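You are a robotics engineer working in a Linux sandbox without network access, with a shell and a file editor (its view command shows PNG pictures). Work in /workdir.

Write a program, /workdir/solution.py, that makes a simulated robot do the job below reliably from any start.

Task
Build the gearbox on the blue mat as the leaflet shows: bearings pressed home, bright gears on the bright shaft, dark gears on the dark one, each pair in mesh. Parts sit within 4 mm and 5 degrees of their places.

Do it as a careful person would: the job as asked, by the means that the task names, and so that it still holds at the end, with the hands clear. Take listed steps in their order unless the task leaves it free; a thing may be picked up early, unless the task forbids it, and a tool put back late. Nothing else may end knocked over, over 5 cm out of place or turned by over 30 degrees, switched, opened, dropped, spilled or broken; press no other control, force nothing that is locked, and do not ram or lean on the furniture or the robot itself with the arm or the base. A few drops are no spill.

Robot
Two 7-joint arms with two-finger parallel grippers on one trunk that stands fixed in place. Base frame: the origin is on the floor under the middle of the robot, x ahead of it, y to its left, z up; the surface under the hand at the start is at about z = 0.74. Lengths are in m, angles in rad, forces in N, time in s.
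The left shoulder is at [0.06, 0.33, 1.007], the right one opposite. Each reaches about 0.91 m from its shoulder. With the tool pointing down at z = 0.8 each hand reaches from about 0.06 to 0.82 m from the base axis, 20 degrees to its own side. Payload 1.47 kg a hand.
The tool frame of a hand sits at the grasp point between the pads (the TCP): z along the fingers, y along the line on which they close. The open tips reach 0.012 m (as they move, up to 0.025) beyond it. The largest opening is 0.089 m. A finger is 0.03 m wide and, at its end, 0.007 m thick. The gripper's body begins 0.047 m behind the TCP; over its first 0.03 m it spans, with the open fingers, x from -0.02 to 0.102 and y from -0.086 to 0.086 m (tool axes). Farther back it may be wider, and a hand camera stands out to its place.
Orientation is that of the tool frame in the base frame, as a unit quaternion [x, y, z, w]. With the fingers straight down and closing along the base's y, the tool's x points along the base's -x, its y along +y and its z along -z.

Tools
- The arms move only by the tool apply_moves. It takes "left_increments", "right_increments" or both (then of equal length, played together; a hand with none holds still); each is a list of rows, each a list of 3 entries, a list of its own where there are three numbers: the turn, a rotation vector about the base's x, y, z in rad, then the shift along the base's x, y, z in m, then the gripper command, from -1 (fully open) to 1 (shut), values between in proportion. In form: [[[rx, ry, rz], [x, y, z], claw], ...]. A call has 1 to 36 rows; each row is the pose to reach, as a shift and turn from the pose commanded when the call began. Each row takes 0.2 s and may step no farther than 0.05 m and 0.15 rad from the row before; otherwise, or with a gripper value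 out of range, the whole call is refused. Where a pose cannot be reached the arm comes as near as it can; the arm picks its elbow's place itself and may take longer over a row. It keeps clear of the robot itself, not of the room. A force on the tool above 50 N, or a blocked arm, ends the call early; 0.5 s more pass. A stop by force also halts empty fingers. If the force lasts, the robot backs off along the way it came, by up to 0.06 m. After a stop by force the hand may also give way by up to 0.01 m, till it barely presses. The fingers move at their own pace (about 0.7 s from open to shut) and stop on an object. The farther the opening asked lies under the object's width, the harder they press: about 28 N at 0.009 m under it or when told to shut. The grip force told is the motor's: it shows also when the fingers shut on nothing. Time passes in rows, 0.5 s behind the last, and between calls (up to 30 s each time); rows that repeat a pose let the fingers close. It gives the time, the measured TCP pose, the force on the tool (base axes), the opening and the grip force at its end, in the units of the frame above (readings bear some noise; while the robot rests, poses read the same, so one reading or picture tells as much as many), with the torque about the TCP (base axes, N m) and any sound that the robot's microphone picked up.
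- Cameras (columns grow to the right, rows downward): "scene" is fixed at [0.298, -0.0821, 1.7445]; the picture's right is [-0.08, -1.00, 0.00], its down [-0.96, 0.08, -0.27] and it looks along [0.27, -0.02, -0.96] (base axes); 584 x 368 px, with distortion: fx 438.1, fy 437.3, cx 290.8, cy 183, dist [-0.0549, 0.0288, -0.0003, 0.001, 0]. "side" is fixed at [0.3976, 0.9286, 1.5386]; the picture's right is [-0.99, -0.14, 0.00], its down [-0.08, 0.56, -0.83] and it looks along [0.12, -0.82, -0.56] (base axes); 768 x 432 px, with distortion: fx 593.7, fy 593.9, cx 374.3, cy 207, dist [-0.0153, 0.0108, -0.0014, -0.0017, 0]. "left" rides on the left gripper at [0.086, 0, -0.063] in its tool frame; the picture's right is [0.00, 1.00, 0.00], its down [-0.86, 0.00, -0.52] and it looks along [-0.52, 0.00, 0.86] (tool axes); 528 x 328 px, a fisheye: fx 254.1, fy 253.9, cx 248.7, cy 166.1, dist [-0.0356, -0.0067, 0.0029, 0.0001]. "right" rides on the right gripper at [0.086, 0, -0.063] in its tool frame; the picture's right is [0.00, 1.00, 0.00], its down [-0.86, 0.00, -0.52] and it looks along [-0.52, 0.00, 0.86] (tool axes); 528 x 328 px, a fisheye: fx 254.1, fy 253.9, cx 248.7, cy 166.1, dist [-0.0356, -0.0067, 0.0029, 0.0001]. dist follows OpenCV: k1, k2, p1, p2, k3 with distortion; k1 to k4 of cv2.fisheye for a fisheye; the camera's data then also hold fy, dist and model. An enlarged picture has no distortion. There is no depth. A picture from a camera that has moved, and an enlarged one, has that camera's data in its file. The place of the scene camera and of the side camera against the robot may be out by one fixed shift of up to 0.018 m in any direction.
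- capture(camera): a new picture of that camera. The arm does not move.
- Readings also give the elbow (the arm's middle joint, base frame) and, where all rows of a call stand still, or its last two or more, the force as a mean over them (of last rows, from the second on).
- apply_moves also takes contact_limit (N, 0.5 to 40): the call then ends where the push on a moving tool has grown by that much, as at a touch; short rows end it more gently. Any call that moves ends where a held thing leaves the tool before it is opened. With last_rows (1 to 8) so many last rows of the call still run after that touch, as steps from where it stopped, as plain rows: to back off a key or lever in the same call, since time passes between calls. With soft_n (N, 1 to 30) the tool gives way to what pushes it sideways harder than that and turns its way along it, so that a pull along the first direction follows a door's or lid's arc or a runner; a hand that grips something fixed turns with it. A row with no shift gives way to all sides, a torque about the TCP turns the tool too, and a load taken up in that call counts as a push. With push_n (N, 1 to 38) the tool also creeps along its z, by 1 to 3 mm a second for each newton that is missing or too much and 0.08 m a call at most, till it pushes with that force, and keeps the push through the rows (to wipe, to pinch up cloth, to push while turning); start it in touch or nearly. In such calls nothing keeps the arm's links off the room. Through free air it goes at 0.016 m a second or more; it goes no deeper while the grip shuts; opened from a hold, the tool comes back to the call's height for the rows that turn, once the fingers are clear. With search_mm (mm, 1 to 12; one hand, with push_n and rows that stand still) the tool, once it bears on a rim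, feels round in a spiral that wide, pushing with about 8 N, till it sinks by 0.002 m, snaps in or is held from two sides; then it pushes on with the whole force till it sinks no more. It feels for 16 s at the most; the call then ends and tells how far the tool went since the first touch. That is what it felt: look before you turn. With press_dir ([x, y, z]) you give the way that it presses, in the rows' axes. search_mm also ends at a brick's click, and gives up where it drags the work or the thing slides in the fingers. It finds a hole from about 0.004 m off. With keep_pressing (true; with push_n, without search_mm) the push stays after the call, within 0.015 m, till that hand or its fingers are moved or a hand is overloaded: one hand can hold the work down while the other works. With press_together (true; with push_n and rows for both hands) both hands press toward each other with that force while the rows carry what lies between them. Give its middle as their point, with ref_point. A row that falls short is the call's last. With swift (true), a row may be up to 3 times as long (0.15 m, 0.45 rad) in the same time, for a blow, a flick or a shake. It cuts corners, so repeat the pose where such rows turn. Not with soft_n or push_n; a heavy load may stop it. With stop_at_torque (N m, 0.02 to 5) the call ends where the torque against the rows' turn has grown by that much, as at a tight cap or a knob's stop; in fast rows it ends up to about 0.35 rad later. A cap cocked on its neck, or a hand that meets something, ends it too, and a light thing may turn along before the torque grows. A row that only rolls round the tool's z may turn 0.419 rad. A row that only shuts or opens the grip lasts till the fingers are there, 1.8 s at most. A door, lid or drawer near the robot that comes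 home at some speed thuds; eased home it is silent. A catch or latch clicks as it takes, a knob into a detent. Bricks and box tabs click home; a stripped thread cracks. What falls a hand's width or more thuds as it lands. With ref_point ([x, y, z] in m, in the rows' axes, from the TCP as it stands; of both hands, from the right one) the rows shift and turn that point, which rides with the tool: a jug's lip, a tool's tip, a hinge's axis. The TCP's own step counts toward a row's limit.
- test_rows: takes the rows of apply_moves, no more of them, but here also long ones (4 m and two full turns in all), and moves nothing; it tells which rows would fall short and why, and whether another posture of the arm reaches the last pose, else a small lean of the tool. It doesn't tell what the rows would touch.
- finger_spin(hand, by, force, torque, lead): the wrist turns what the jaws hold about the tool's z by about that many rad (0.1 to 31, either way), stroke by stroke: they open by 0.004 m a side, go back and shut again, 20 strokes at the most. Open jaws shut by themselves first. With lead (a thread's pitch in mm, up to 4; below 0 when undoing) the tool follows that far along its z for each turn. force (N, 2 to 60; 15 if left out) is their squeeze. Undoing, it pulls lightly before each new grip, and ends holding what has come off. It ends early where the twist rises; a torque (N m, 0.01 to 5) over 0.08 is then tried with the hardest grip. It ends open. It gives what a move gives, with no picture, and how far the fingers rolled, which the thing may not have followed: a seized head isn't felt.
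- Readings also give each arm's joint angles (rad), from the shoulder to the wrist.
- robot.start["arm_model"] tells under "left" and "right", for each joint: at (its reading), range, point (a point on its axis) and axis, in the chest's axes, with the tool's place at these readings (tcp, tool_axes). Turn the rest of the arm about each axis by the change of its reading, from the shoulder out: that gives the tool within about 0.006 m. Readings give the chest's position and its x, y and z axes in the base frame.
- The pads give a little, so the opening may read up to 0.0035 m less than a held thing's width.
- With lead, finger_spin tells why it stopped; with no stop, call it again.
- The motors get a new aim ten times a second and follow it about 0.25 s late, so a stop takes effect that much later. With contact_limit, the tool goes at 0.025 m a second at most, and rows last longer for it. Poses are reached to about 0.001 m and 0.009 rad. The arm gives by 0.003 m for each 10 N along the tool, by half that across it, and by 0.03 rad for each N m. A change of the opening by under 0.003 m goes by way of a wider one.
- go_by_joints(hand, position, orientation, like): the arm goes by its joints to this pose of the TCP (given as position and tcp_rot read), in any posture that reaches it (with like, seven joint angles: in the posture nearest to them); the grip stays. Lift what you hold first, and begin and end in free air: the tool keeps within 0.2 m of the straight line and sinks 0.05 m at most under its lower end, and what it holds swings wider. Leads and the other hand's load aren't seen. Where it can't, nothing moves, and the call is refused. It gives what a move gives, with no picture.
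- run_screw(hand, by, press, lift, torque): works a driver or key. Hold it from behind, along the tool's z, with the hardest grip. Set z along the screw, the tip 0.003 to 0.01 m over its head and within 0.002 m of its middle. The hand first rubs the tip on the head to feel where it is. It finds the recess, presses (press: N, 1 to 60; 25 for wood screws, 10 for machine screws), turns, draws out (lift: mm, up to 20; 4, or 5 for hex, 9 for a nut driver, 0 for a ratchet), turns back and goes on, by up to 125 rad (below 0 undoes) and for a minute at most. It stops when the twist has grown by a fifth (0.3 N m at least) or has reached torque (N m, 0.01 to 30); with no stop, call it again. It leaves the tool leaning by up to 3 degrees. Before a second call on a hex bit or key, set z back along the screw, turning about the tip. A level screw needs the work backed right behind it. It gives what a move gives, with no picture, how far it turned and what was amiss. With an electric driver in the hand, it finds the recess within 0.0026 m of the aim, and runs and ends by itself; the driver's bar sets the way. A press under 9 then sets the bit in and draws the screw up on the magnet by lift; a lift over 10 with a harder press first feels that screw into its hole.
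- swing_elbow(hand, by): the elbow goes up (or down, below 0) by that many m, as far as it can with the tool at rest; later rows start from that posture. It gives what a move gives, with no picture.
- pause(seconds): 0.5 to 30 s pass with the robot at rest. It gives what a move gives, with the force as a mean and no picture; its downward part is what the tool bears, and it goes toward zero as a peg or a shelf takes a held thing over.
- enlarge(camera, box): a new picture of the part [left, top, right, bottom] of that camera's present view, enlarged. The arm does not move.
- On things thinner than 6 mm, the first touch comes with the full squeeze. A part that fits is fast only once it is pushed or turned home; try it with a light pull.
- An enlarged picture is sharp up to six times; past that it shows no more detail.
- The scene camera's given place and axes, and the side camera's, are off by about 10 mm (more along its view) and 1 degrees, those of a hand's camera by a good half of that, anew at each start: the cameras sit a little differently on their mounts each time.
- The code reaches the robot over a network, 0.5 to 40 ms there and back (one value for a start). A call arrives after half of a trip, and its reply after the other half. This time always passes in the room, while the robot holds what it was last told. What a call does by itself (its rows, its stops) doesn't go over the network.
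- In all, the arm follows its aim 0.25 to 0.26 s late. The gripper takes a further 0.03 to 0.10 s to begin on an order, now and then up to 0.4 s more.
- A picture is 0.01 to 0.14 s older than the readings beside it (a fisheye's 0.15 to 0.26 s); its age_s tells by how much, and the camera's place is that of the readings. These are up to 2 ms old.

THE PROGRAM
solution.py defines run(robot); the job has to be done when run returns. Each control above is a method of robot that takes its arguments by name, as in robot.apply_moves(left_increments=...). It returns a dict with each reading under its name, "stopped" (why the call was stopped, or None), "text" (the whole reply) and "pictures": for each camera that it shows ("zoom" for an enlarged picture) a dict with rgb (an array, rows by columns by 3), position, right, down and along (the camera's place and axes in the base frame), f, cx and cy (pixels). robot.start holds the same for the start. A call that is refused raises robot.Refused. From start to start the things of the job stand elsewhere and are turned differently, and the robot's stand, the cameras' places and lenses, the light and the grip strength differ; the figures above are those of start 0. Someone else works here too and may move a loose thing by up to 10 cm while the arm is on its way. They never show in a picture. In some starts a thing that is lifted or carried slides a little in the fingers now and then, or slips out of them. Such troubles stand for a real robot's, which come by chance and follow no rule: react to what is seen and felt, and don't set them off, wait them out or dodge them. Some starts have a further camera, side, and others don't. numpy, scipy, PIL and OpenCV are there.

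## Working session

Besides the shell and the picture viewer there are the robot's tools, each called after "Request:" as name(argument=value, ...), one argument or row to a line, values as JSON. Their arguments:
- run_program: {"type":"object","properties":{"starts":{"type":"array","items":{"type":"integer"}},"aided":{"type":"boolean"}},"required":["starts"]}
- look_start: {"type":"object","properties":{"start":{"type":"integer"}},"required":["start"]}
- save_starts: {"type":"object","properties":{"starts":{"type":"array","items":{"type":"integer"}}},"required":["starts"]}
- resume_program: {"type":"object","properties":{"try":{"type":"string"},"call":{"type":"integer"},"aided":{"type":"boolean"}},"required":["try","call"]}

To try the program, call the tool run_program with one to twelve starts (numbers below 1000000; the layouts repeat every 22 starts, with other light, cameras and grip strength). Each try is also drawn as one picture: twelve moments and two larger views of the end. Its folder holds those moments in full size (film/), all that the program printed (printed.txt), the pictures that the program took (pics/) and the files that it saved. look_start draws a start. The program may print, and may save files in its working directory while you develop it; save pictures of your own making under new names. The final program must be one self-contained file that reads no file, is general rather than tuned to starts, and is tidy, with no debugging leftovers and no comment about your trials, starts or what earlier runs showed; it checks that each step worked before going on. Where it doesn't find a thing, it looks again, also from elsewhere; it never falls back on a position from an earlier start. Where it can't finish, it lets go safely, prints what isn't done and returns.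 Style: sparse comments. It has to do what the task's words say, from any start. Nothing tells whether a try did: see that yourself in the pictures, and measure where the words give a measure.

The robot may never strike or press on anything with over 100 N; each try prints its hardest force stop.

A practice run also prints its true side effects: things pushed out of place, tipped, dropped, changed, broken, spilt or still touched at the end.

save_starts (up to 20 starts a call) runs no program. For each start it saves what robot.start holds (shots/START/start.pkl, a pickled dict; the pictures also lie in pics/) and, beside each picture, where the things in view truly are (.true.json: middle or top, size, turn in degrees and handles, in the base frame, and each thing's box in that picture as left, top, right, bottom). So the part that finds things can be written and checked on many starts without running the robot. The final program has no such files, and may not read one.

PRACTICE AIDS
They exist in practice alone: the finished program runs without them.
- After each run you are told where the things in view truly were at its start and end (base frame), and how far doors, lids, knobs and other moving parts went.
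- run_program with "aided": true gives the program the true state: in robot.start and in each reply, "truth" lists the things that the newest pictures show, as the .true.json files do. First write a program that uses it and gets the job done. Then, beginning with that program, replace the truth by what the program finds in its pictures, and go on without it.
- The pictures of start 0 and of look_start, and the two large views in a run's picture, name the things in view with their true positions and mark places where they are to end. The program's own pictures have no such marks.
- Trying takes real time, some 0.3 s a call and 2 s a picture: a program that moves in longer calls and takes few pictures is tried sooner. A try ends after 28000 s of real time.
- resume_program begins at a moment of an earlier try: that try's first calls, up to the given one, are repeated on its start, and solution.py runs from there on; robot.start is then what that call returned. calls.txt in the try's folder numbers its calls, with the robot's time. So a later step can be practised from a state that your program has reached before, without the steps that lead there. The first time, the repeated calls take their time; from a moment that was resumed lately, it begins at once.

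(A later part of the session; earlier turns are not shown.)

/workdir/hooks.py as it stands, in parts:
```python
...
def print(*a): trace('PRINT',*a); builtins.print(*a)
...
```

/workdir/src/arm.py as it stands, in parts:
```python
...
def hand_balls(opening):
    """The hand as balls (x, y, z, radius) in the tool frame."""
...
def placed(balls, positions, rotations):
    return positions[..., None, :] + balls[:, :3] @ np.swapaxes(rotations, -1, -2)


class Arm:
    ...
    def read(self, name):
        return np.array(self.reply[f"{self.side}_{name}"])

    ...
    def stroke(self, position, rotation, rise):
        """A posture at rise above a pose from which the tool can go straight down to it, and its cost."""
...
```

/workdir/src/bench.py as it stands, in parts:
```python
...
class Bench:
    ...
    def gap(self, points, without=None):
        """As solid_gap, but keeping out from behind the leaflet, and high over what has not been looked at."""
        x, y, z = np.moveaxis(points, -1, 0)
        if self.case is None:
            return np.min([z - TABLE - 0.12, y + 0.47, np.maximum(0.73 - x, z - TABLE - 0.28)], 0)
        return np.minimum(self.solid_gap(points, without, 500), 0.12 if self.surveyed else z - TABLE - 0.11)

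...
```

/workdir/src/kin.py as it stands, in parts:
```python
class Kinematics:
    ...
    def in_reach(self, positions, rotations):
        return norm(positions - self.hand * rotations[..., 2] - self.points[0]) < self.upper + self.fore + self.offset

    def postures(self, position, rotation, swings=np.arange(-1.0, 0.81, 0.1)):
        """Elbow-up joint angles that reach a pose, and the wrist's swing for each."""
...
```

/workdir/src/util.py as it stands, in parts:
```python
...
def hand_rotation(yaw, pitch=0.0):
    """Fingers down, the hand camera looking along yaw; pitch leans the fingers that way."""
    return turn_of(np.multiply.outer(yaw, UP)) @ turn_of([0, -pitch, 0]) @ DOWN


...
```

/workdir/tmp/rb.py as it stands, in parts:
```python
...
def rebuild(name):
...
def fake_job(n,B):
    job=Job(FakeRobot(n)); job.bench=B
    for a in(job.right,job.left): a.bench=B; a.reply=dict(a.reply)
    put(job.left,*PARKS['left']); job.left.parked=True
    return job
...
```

View /workdir/tmp/sheet.png

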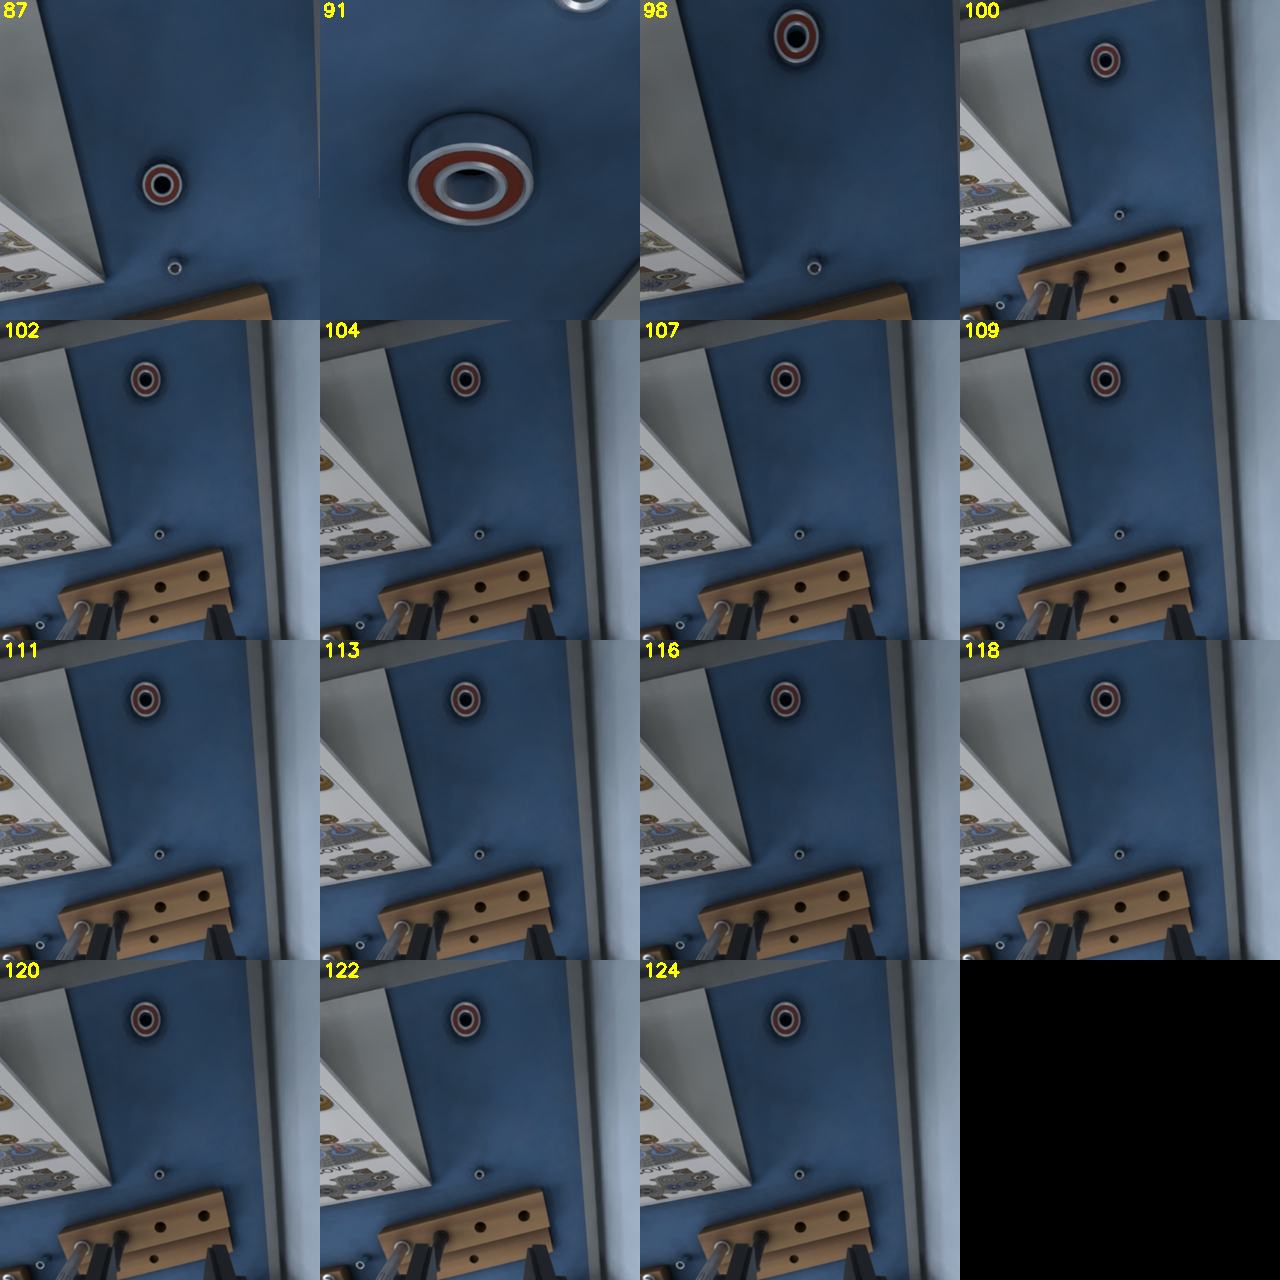

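```bash
cd /workdir; cat src/kin.py; cat > tmp/r17.py <<'EOF'
exec(open('/workdir/tmp/rb.py').read().split("if __name__")[0])
name='046_start3317'; B,cam=rebuild(name); job=fake_job(3317,B); arm=job.right
for sign in (1,-1):
  for lean in (0.3,0.55,0.7,0.85,1.0,1.15,1.3):
    R=hand_rotation(-0.09+(sign<0)*math.pi,sign*lean); best=None
    for x in np.arange(0.8,1.1,0.005):
        tip=np.array([x,-0.408,0.745]); pos=tip-R@[0,0,0.025]
        j,_=arm.kinematics.postures(pos,R)
        if len(j): best=(round(x,3),j[0][3].round(2),bool(arm.kinematics.in_reach(pos[None],R[None])[0]),round(arm.stroke(pos,R,0.05)[1],2),(B.gap(placed(hand_balls(0.038),pos,R))-hand_balls(0.038)[:,3])[84:].min().round(3))
    print(sign,lean,best)
EOF
timeout 300 python tmp/r17.py; ls runs/046_start3319/pics | grep png | tail -32 | tr '\n' ' '
```

```text
class Kinematics:
    """One arm's joints, from robot.start["arm_model"]; works on batches of postures."""

    def __init__(self, model, chest, chest_axes):
        self.at = np.array(model["at"])
        self.range = np.array(model["range"])
        self.axes = unit(np.array(model["axis"]) @ chest_axes)
        self.points = np.array(model["point"]) @ chest_axes + chest
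        self.tcp = np.array(model["tcp"]) @ chest_axes + chest
        self.tool = (np.array(model["tool_axes"]) @ chest_axes).T
        shoulder, elbow, wrist = self.points[[0, 3, 5]]
        z = self.tool[:, 2]
        self.upper, self.fore = norm(elbow - shoulder), norm(wrist - elbow)
        self.upper_bend = math.acos(abs(self.axes[2] @ unit(elbow - shoulder)))
        self.fore_bend = math.acos(abs(self.axes[4] @ unit(wrist - elbow)))
        self.hand = (self.tcp - wrist) @ z
        side = self.tcp - wrist - self.hand * z
        self.offset = norm(side)
        own = self._axes(wrist[None], z, unit(side)[None])[0][0]
        self.signs = np.sign((own * self.axes).sum(-1))
        self.zero = self._angles(self.axes, self.tool[:, 0])

    def _axes(self, wrist, z, radial):
        line = wrist - self.points[0]
        span = norm(line)[:, None]
        line = line / span
        cos_s = (self.upper ** 2 + span ** 2 - self.fore ** 2) / (2 * self.upper * span)
        cos_w = (self.fore ** 2 + span ** 2 - self.upper ** 2) / (2 * self.fore * span)
        at_shoulder = np.arccos(np.clip(cos_s, -1, 1)) + self.upper_bend
        at_wrist = np.arccos(np.clip(cos_w, -1, 1)) + self.fore_bend
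        out, down = (line * radial).sum(-1, keepdims=True), (line @ z)[:, None]
        ratio = np.cos(at_wrist) / np.hypot(out, down)
        pitch = np.arctan2(down, out) + np.arccos(np.clip(ratio, -1, 1))
        fore = np.cos(pitch) * radial + np.sin(pitch) * z
        below = unit(fore - (fore * line).sum(-1, keepdims=True) * line)
        upper = np.cos(at_shoulder) * line - np.sin(at_shoulder) * below
        one = np.ones_like(line)
        axes = [one * UP, unit(np.cross(UP, upper)), upper, np.cross(line, below), fore, np.cross(z, radial), one * z]
        possible = (span[:, 0] < self.upper + self.fore - 0.008) & (abs(ratio[:, 0]) < 0.995)
        return np.stack(axes, 1), possible

    @staticmethod
    def _angles(axes, tool_x):
        edge = np.ones_like(axes[..., :1, :])
        before = np.concatenate([edge * [1, 0, 0], axes[..., :-1, :]], -2)
        after = np.concatenate([axes[..., 1:, :], edge * tool_x], -2)
        return np.arctan2((np.cross(before, after) * axes).sum(-1), (before * after).sum(-1))

    def in_reach(self, positions, rotations):
        return norm(positions - self.hand * rotations[..., 2] - self.points[0]) < self.upper + self.fore + self.offset

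    def postures(self, position, rotation, swings=np.arange(-1.0, 0.81, 0.1)):
        """Elbow-up joint angles that reach a pose, and the wrist's swing for each."""
        z = rotation[:, 2]
        heading = position - self.hand * z - self.points[0]
        heading = math.atan2(heading[1], heading[0]) + swings
        radial = unit(np.cross(z, np.stack([-np.sin(heading), np.cos(heading), 0 * heading], -1)))
        axes, possible = self._axes(position - self.hand * z - self.offset * radial, z, radial)
        axes = axes[possible] * self.signs[:, None]
        axes = np.concatenate([axes, axes * np.array([1, -1, 1, 1, 1, 1, 1])[:, None]])
        middle = self.range.mean(1)
        joints = middle + wrap(self.at + self._angles(axes, rotation[:, 0]) - self.zero - middle)
        within = self.allows(joints)
        return joints[within], np.tile(swings[possible], 2)[within]

    def _chain(self, joints):
        turn, shift = np.tile(np.eye(3), (len(joints), 1, 1)), np.zeros((len(joints), 3))
        points, axes = [], []
        for axis, point, angle in zip(self.axes, self.points, (joints - self.at).T):
            points.append(turn @ point + shift)
            axes.append(turn @ axis)
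            step = turn_of(angle[:, None] * axis)
            shift = shift + np.einsum("nij,nj->ni", turn, point - step @ point)
            turn = turn @ step
        return turn @ self.tcp + shift, turn @ self.tool, np.array(points), np.array(axes)

    def forward(self, joints):
        """Tool positions and rotations, and the centres of the balls that cover the links."""
        positions, rotations, points, axes = self._chain(joints)
        shoulder, elbow, wrist, flange = points[[0, 3, 5, 6]]
        upper, hinge, fore, fork, z = (axes * self.signs[:, None, None])[2:]
        balls = [shoulder + 0.19 * upper, elbow - 0.055 * hinge, elbow + 0.04 * hinge, wrist - 0.27 * fore,
                 wrist - 0.17 * fore, wrist - 0.09 * fore + 0.045 * fork, wrist - 0.04 * fore + 0.055 * fork,
                 wrist + 0.055 * fork, wrist - 0.015 * fork, flange - 0.1 * z, flange - 0.05 * z, flange]
        return positions, rotations, np.stack(balls, 1)

    def slid(self, joints, shift, steps=4):
        """The postures after a straight move of the tool, made with the least motion of the joints."""
        for _ in range(steps):
            positions, _, points, axes = self._chain(joints)
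            jacobians = np.concatenate([np.cross(axes, positions - points), axes], -1).swapaxes(0, 1)
            joints = joints + np.append(shift / steps, np.zeros(3)) @ np.linalg.pinv(jacobians)
        return joints

    def allows(self, joints):
        return ((joints > self.range[:, 0] + 0.12) & (joints < self.range[:, 1] - 0.12)).all(1)


LINK_RADII = np.array([0.065, 0.07, 0.065, 0.06, 0.052, 0.042, 0.042, 0.044, 0.05, 0.045, 0.045, 0.047])
1 0.3 (0.845, 0.74, True, 1.82, 0.002)
1 0.55 (0.895, 0.77, True, 1.59, -0.001)
1 0.7 (0.92, 0.73, True, 1.96, -0.003)
1 0.85 (0.93, 0.76, True, 1.68, -0.021)
1 1.0 (0.94, 0.73, True, 2.08, -0.041)
1 1.15 (0.935, 0.72, True, inf, -0.059)
1 1.3 (0.92, 0.78, True, inf, -0.077)
-1 0.3 (0.845, 0.77, True, 1.18, -0.001)
-1 0.55 (0.9, 0.72, True, 1.49, -0.002)
-1 0.7 (0.92, 0.73, True, 1.42, -0.003)
-1 0.85 (0.935, 0.73, True, 1.61, -0.005)
-1 1.0 (0.94, 0.73, True, 1.61, -0.006)
-1 1.15 (0.935, 0.72, True, inf, -0.008)
-1 1.3 (0.92, 0.78, True, inf, -0.024)
620_zoom.png 633_zoom.png 635_zoom.png 637_zoom.png 640_zoom.png 641_zoom.png 643_zoom.png 646_zoom.png 647_zoom.png 650_zoom.png 653_zoom.png 654_right.png 655_zoom.png 656_zoom.png 658_zoom.png 661_zoom.png 662_zoom.png 664_zoom.png 667_zoom.png 668_right.png 669_zoom.png 670_zoom.png 672_zoom.png 675_zoom.png 676_right.png 677_zoom.png 678_zoom.png 680_zoom.png 684_zoom.png 685_zoom.png 687_zoom.png 691_zoom.png 
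```

```bash
cd /workdir && wc -l src/*.py && ls runs | tail -30 && cat src/job.py
```

```text
   276 src/arm.py
   136 src/bench.py
   142 src/case.py
    15 src/head.py
   410 src/job.py
    99 src/kin.py
   178 src/parts.py
   176 src/picture.py
   252 src/plan.py
   240 src/scout.py
   395 src/sight.py
    44 src/util.py
  2363 total
038_start2204
038_start2205
038_start2209
038_start2210
038_start2211
038_start2212
039_start2211
040_start1109
040_start1110
040_start1113
040_start1114
040_start1115
040_start1116
041_start1115
042_start1115
043_start1114
043_start1115
044_start1115
045_start1109
046_start3301
046_start3303
046_start3307
046_start3308
046_start3313
046_start3314
046_start3317
046_start3319
046_start3320
046_start3321
fake_start2211
@dataclass(frozen=True)
class Step:
    """One part's place in mm: its foot when home, where it enters, and how far it may sink by itself."""
    kind: Kind
    place: tuple
    foot: float
    mouth: float
    drop: float


def gear_pair(level):
    return [Step(BRIGHT_GEARS[level], BRIGHT_SEAT, 45 + 12 * level, 124, 9), Step(DARK_GEARS[level], DARK_SEAT, 45 + 12 * level, 114, 9)]


STEPS = [Step(BEARING, BRIGHT_SEAT, 32, 38, 7.5), Step(BEARING, DARK_SEAT, 32, 38, 7.5),
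         Step(BRIGHT_SHAFT, BRIGHT_SEAT, 22, 42, 3), Step(DARK_SHAFT, DARK_SEAT, 22, 42, 3), Step(SPINDLE, SPINDLE_HOLE, 22, 38, 6),
         *gear_pair(0), Step(PINION, SPINDLE_HOLE, 45, 84, 9), *gear_pair(1), *gear_pair(2), *gear_pair(3),
         Step(COLLAR, BRIGHT_SEAT, 93, 124, 6), Step(COLLAR, DARK_SEAT, 93, 114, 6), Step(DRUM, DRUM_HOLE, 22, 38, 6),
         *(Step(DOWEL, hole, 45, RIM, 4.5) for hole in DOWEL_HOLES)]
PECKS = ((0, 0), (0, 0), (1, 0), (-1, 0), (0, 0.5), (0, -0.5), (1, 0.5), (-1, -0.5), (2, 0), (-2, 0),
         (0, 0), (1, -0.5), (-1, 0.5), (0, 1), (0, -1), (3, 0), (-3, 0))


def between_pads(part):
    """A part in the tool frame, centred and squared as the fingers hold it."""
    part = replace(part, foot=part.foot * [1, 0, 1], axis=unit(part.axis * [1, 0, 1]))
    return part.flipped() if part.axis[2] > 0 and not part.kind.long else part


class Job(Scout):
    def __init__(self, robot):
        super().__init__(robot)
        self.todo = list(STEPS)
        self.let_go = None  # where the last part left the fingers
        self.turns_left = self.snaps = 0

    def home(self, step):
        return Part(step.kind, self.bench.case.spot(step.place, step.foot), UP)

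    # ---- choosing how to move a part

    def relay(self, part, best=None):
        """The better of best and the plans that put the part down where it can be taken well."""
        rests = [(cost, rest) for cost, rest in self.bench.rests(part)
                 if norm(rest.centre - part.centre) > 0.02 or norm(rest.axis - part.axis) > 0.5]
        for arm, penalty in ((self.right, 2.0), (self.left, 3.0)):
            plan = plan_move(arm, part, rests, 0.003, (best.cost if best else 14.0) - penalty, self.failed_at(part))
            best = replace(plan, cost=plan.cost + penalty) if plan else best
        return best

    def plan(self, part, step):
        """Straight to its place if that can be done well, else by way of a rest; else a neighbour out of the way."""
        best = self.relay(part, plan_move(self.right, part, [(0, self.home(step))], step.drop * MM, 8.0, self.failed_at(part)))
        for other in sorted(self.bench.loose, key=lambda each: each.gap(part.skin()).min()):
            if best is None and other is not part and other.sure and other.gap(part.skin()).min() < 0.04:
                best = self.relay(other)
        return best

    # ---- taking and carrying

    def load_look(self, arm, guess, picture=None, freedom=1.0):
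        """The held part as the hand's camera shows it, in the tool frame; with no freedom, the guess is only scored."""
        kind = guess.kind
        picture = picture or arm.picture(guess.carried(*arm.pose()).centre, 0.01 + max(0.0005 * kind.height, 0.001 * kind.radius))
        position, rotation = picture.tool()
        freedoms = freedom * ways_in_fingers(rotation)
        fit = fit_shape(self.bench, guess.carried(position, rotation), [picture], freedoms, span=0.003 * freedom, close=True)
        if fit is None:
            return replace(guess, sights=((0, picture.eye),)), picture
        return replace(fit.relative(position, rotation), sights=fit.sights), picture

    def approach(self, arm, stroke, part):
        """Brings the hand over a part; gives how far the part is then seen from where it was thought to be."""
        self.failures.append((part, stroke.rotation))  # taken back once the grip or the drag has worked
        self.use(arm).set_opening(stroke.opening)
        self.examined, self.recent = None, []
        arm.hover(stroke)
        picture = arm.picture(part.centre, 0.03 + 0.0005 * part.kind.height)
        flat, tall = part.upright and not part.kind.long, part.upright and part.kind.long
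        found = fit_shape(self.bench, part.moved(np.median(self.bench.lifts) * UP), [picture], ways_on_table(part), part, 0.004 * flat)
        trace("hover", found, found and (found.centre - part.centre) * 1e3)
        if found and found.score < (0.25 if part.upright else 0.1):
            self.lose(part)
            raise Trouble("it is not where it was seen")
        return (found.centre - part.centre) * ([0.5, 0.5, 1] if tall else 1) if found and found.score > 0.25 else np.zeros(3)

    def drag(self, part):
        """Draws a part that can't be taken where it is into the open, with the finger tips on top of it."""
        for arm in (self.right, self.left):
            if plan := plan_drag(arm, part, tried_at(self.drags, part)[:-1] + self.failed_at(part)):
                break
        else:
            self.failures += [(part, np.zeros((3, 3)))] * 2
            raise Trouble("there is no room to take hold of it")
        stroke, shift = plan
        down = stroke.position + self.approach(arm, stroke, part) - arm.pose()[0]
        self.drags.append((part, stroke.rotation))
        if not arm.slide(at_height(down, 0), (down[2] + 0.004) * UP, (-0.008 * UP, 0.001), contact_limit=2):
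            self.lose(part)
        elif arm.pose()[0][2] < stroke.position[2] + (0.002 if part.upright else 0.008):
            self.failures.pop()
            arm.slide((-0.0017 * UP, 0.001), (shift, 0.0015), contact_limit=12)
            self.bench.loose[self.bench.loose.index(part)] = stroke.target
        trace("dragged", stroke, shift * 1e3, (arm.read("position") - stroke.position) * 1e3, arm.read("ft_force"))
        arm.back_to_hover((0.004 * UP, 0.001))

    def pick(self, plan):
        arm, stroke, part = plan.arm, plan.pick, plan.part
        moved = self.approach(arm, stroke, part)
        shift = stroke.position + moved - arm.pose()[0]
        trace("joints", arm.read("joint angles") - stroke.joints, arm.kinematics.slid(arm.read("joint angles")[None], shift)[0])
        if arm.slide(at_height(shift, 0), shift[2] * UP, contact_limit=6) and arm.pose()[0][2] > stroke.position[2] + 0.0025:
            raise Trouble("the fingers met something on the way down")
        arm.make_good()
        arm.set_opening(max(plan.width - 0.01, 0))
        width = float(arm.read("grip_width"))
        trace("gripped", width * 1e3, plan.width * 1e3, arm.read("ft_force"), arm.read("joint angles"))
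        if not -0.0035 < width - plan.width < 0.002:
            arm.set_opening(stroke.opening)
            raise Trouble("the fingers did not close on it")
        self.failures.pop()
        self.bench.forget(part)
        arm.held, arm.width = stroke.held, plan.width
        arm.held_look, picture = self.load_look(arm, stroke.held)
        arm.held = between_pads(stroke.target.moved(moved).relative(*picture.tool()))
        trace("held", (arm.held.centre - stroke.held.centre) * 1e3, "look", arm.held_look.score, (arm.held_look.centre - arm.held.centre) * 1e3, math.degrees(pitch_of(arm.held_look) - pitch_of(arm.held)))
        if arm.back_to_hover((0.002 * UP, 0.002), (plan.way_out, 0.004), (0.004 * UP, 0.002)):
            raise Trouble("it slipped in the fingers")

    def check_load(self, arm):
        """Corrects how the part sits in the fingers, by what has changed since it was gripped."""
        if not arm.pinches():
            raise Trouble("it slipped out of the fingers")
        before = arm.held_look
        now, picture = self.load_look(arm, before)
        same = self.load_look(arm, before, picture, 0)[0]
        trace("load", before.score, same.score, now.score, (now.centre - before.centre) * 1e3, math.degrees(pitch_of(now) - pitch_of(before)))
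        if same.score > max(0.7 * before.score, now.score - 0.08, 0.3):
            return
        if now.score < max(0.9 * before.score, 0.4):
            rough = slipped_pose(self.bench, before.carried(*arm.pose()), arm.picture())
            other = rough and self.load_look(arm, rough.relative(*arm.pose()))[0]
            trace("slipped", rough, other and other.score, other and (other.centre - before.centre) * 1e3, other and math.degrees(pitch_of(other) - pitch_of(before)))
            now = other if other and other.score > now.score + 0.05 else now
        if now.score > max(same.score + 0.08, 0.25):
            shift, turn = now.centre - before.centre, np.cross(before.axis, now.axis)
            if now.kind is DOWEL:  # too small to show its distance and its lean well, so taken to slide straight down
                up, across = UP @ arm.rotation, unit(np.cross(before.centre - CAMERA_PLACE, [0, 1, 0]))
                shift, turn = up * (shift @ across) * (up @ across) / ((up @ across) ** 2 + 0.05), np.zeros(3)
            arm.held = between_pads(arm.held.moved(shift, turn) if norm(now.axis - before.axis) < 0.15 else now)
            arm.held_look = now

    def bring(self, arm, stroke, targets, most_drop):
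        """Carries the part to above one of the targets, anew whenever it has shifted in the fingers."""
        for _ in range(4):
            if stroke is None or arm.held.differs(stroke.held):
                stroke = plan_place(arm, arm.held, arm.width, targets, most_drop, near=arm.rotation)
                trace("replanned", stroke, stroke and stroke.target)
                if stroke is None:
                    raise Trouble("it sits badly in the fingers")
            arm.hover(stroke)
            self.check_load(arm)
            if not arm.held.differs(stroke.held):
                return stroke
        raise Trouble("it does not stay put in the fingers")

    def lower(self, arm, goal, mouth, force):
        """Lowers the held part's foot to goal, slowly where it enters; gives how far it stopped short."""
        shift = goal - arm.load().foot
        free = float(np.clip(arm.load().foot[2] - mouth - 0.002, 0, max(-shift[2], 0)))
        slow = min(0.005, -shift[2] - free)
        arm.slide(at_height(shift, 0), -free * UP, (-slow * UP, 0.001), (shift[2] + free + slow) * UP, contact_limit=force)
        trace("lowered", bool(arm.reply["stopped"]), (arm.load().foot[2] - goal[2]) * 1e3, arm.read("ft_force") @ arm.rotation, (arm.read("position") - arm.pose()[0]) * 1e3)
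        if not arm.pinches():
            raise Trouble("it slipped out of the fingers")
        give = arm.read("position")[2] - arm.pose()[0][2]
        return arm.load().foot[2] - goal[2] + max(give - 0.002, 0)

    def release(self, arm):
        self.let_go = arm.load()
        arm.set_opening(arm.width + RELEASE)
        arm.held = None
        arm.back_to_hover((0.004 * UP, 0.002))

    def put_down(self, arm, stroke=None, on_edge=False):
        rests = self.bench.rests(arm.load(), on_edge)
        rest = self.bring(arm, stroke, rests, 0.003 if stroke else 0.009).target
        self.lower(arm, rest.foot - 0.002 * UP, rest.foot[2] + 0.002, 3)
        self.release(arm)
        if rest.upright or not (rest.kind.slender or on_edge):
            rest = Part(rest.kind, at_height(rest.centre, self.bench.case.pose[2]), UP)
        self.bench.loose.append(replace(rest, sights=((0.5, rest.foot + UP),) * 2))

    def put_down_here(self, arm):
        """The last resort: lowers the load straight down till it bears on something."""
        arm.hover_height = arm.position[2]
        arm.slide((TABLE - 0.003 - arm.load().skin()[:, 2].min()) * UP, contact_limit=3)
        self.release(arm)
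        self.lose(self.let_go)

    # ---- fitting

    def insert(self, arm, stroke, step):
        """Lowers the held part into its place; where it lands on the edge, looks again and tries a little to the side."""
        home, mouth = self.home(step), self.bench.case.spot(step.place, step.mouth)[2]
        stride = 0.0013 if step.kind.long else 0.002
        offset, closing = None, arm.rotation[:, 1]
        arm.slide(min(mouth + 0.01 - arm.load().foot[2], 0) * UP, contact_limit=5)
        for ahead, aside in PECKS:
            picture = arm.picture(at_height(home.foot, max(mouth, home.foot[2] + 0.02)), 0.085)
            offset = case_offset(self.bench, picture, home.foot, arm.load(), offset)
            aim = stride * ahead * np.cross(closing, UP) + (stride * aside - arm.held_look.centre[1]) * closing
            goal = home.foot + offset + aim + (stroke.drop or -0.0007) * UP
            edge = mouth + offset[2]
            short = self.lower(arm, goal, edge, 3 if step.kind is DOWEL else 5)
            if short > 0.0025 and step.kind is DOWEL:
                if self.rub(arm, goal) > 0.003 or goal[2] + short < edge - 0.005:
                    return True
            elif short > 0.0025 and goal[2] + short < edge - 0.002:
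                if step.kind.teeth and short < 0.011:
                    self.twist(arm)
                short = self.lower(arm, at_height(arm.load().foot, goal[2]), math.inf, 8)
            if short < 0.0025 or goal[2] + short < edge - 0.007:
                return True
            arm.slide(max(edge + 0.002 - arm.load().foot[2], 0.003) * UP)
            self.check_load(arm)
            if norm(arm.held.axis - stroke.held.axis) > 0.04:
                break
        arm.back_to_hover()
        return False

    def rub(self, arm, middle):
        """Rubs the held part's foot lightly over the edge in a spiral, so that it finds the hole; gives how far it sank."""
        self.check_load(arm)
        share, level = np.sqrt(np.linspace(0, 1, 36)), arm.read("position")[2]
        spiral = at_height(middle - arm.load().foot, 0) + 0.0017 * share[:, None] * heading(6 * math.pi * share)
        arm.send([(np.zeros(3), shift) for shift in spiral], push_n=3, press_dir=[0, 0, -1])
        arm.adopt_reading()
        trace("rubbed", (level - arm.read("position")[2]) * 1e3, arm.read("ft_force"))
        return level - arm.read("position")[2]

    def twist(self, arm):
        """Turns a gear to and fro on its shaft, so that its teeth find their way between those of its mate."""
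        swing = 0.5 * math.pi / arm.held.kind.teeth
        turns = [angle * swing * UP for angle in (0.5, 1, 0.5, 0, -0.5, -1, -0.5, 0)]
        arm.send([(turn, -0.0003 * row * UP) for row, turn in enumerate(turns, 1)], ref_point=(arm.load().foot - arm.pose()[0]).tolist())
        trace("twisted", arm.read("ft_force"))

    def press(self, part):
        """Presses a part down with the finger tips, astride the shaft if it is on one."""
        arm, top = self.use(self.right), part.at(part.kind.height)
        opening = 0.017 if part.kind.teeth or part.kind is COLLAR else 0.0
        tips = Part(DOWEL, np.array([0, 0, tip_length(opening) + 0.002]), -UP)
        stroke = plan_place(arm, tips, opening, [(0, Part(DOWEL, top, UP))], 0, near=arm.rotation)
        if stroke is None:
            raise Trouble("there is no room to press")
        arm.set_opening(opening)
        arm.hover(stroke)
        shift = stroke.position + case_offset(self.bench, arm.picture(top, 0.085), top) - arm.pose()[0]
        if not arm.slide(at_height(shift, 0), (shift[2] + 0.004) * UP, contact_limit=8):
            arm.slide((-(0.014 if opening == 0 else 0.02) * UP, 0.002), contact_limit=14)
        trace("pressed", (arm.read("position")[2] - stroke.position[2]) * 1e3, arm.read("ft_force"), arm.heard)
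        arm.back_to_hover()

    def seated_part(self, step):
        """The step's part as seen at or over its place, from where the hand is or else from other sides; or None."""
        home, eyes, most = self.home(step), [], (step.mouth - step.foot + 1) * MM
        top = home.at(step.kind.height)
        for view in range(not self.right.hover_height, 4):
            picture = self.look(top, 0.09, 0.2, eyes) if view else self.right.picture(top, 0.085)
            if picture:
                eyes.append(picture.eye)
                if part := seen_above(self.bench, home, picture, most):
                    self.earlier = self.earlier[:5] + self.earlier[5:][-2:] + [picture]
                    return part
        return None

    def turn_over(self, part):
        """Takes a bearing out and lays it on its other face, by way of its edge."""
        for on_edge in (False, True, False):
            plan = plan_move(self.right, part, self.bench.rests(part, on_edge), 0.003, 16.0, self.failed_at(part), either_end=False)
            trace("turning", part, plan)
            if plan is None:
                raise Trouble("there is no room to turn it over")
            if self.bench.in_case(part.centre):  # it stands so little proud that the finger tips go right down to the floor
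                plan.pick.position = plan.pick.position - 0.0012 * UP
            self.pick(plan)
            self.put_down(self.right, plan.place, on_edge)
            laid = self.bench.loose[-1]
            part = self.examine(laid)
            if part is None or part.score < 0.2:
                self.lose(laid)
                raise Trouble("it rolled away")
            part = self.bench.loose[-1] = part.flipped() if not part.upright and part.axis @ laid.axis > 0 else part

    def seat(self, step):
        """Makes sure that a part which has been let go sits at its place, pressing it where needed."""
        home = self.home(step)
        for presses in range(4):
            part, self.let_go = self.seated_part(step), None
            if part is None:
                self.lose(home)
                raise Trouble("it is not at its place")
            down = part.foot[2] - home.foot[2] < 0.0025
            if down and (step.kind is not BEARING or self.right.heard.count("snap") > self.snaps or (presses > 1 and not self.turns_left)):
                return
            if presses < 3:
                self.let_go = part
                self.press(part)
        if not down:
            self.bench.loose.append(replace(part, sights=((0.6, part.foot + UP),) * 2))
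            raise Trouble("it does not sit down")
        self.turns_left, self.let_go = self.turns_left - 1, home
        self.turn_over(home)
        raise Trouble("it did not snap in, and has been turned over")

    def secure_bearings(self):
        """Presses the bearings home again, through their shafts, if one has been heard to come loose."""
        for _ in range(2):
            heard = self.right.heard + self.left.heard
            bearings = [part for part in self.bench.fitted if part.kind is BEARING]
            if "pop" in heard and heard.count("snap") - heard.count("pop") < len(bearings):
                for bearing in bearings:
                    stack = [part for part in self.bench.fitted if norm((part.foot - bearing.foot)[:2]) < 0.001]
                    self.press(max(stack, key=lambda part: part.kind.height))

    def attempt(self, step):
        """Moves the step's part once: to its place (True), or to where it can be taken better."""
        home, let_go, self.let_go = self.home(step), self.let_go, None
        if let_go is None or let_go.kind != step.kind or norm((let_go.centre - home.centre)[:2]) > 0.015:
            self.find_lost()
            part = self.fresh_part(step.kind, home.foot)
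            plan = self.plan(part, step)
            trace("plan", part, plan)
            if plan is None:
                self.drag(part)
                return False
            self.pick(plan)
            arm, stroke = plan.arm, plan.place
            if stroke.target.differs(home):
                self.put_down(arm, stroke)
                return False
            for retry in (True, False):
                stroke = self.bring(arm, stroke, [(0, home)], step.drop * MM)
                if self.insert(arm, stroke, step):
                    break
                if not retry:
                    raise Trouble("it would not go in")
            self.release(arm)
        self.seat(step)
        return True

    def free_hands(self):
        """Brings the hands clear and empty after a trouble."""
        for arm in (self.right, self.left):
            for _ in range(4):
                try:
                    if arm.held is not None:
                        arm.slide(np.zeros(3))
                    if arm.held is not None and not arm.pinches():
                        self.let_go, arm.held = arm.load(), None
                        self.lose(self.let_go)
                    if arm.back_to_hover():
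                        continue
                    if arm.held is not None:
                        self.check_load(arm)
                        self.put_down(arm)
                    break
                except Trouble as trouble:
                    print(f"While putting a part down: {trouble}.")
            if arm.held is not None:
                self.put_down_here(arm)

    def fit(self, step):
        self.wanted = [each.kind for each in self.todo]
        self.searches_left, self.turns_left, self.snaps = 2, 5, self.right.heard.count("snap")
        for _ in range(18):
            trace("STEP", step.kind.name, _)
            try:
                if self.attempt(step):
                    self.bench.fitted.append(self.home(step))
                    return
            except Trouble as trouble:
                print(f"The {step.kind.name}: {trouble}.")
                self.free_hands()
            if not self.searches_left:
                break
        raise Trouble(f"the {step.kind.name} could not be fitted")

    def build(self):
        self.survey()
        while self.todo:
            self.fit(self.todo[0])
            self.todo.pop(0)
            self.secure_bearings()


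def run(robot):
    job = Job(robot)
    try:
        job.build()
        print("The gearbox is built.")
    except (Trouble, robot.Refused) as trouble:
        print(f"Stopped: {trouble}. Not fitted: {', '.join(step.kind.name for step in job.todo) or 'nothing'}.")
    try:
        job.free_hands()
        job.park(job.right)
        job.park(job.left)
    except (Trouble, robot.Refused) as trouble:
        print(f"The hands could not be withdrawn: {trouble}.")
```

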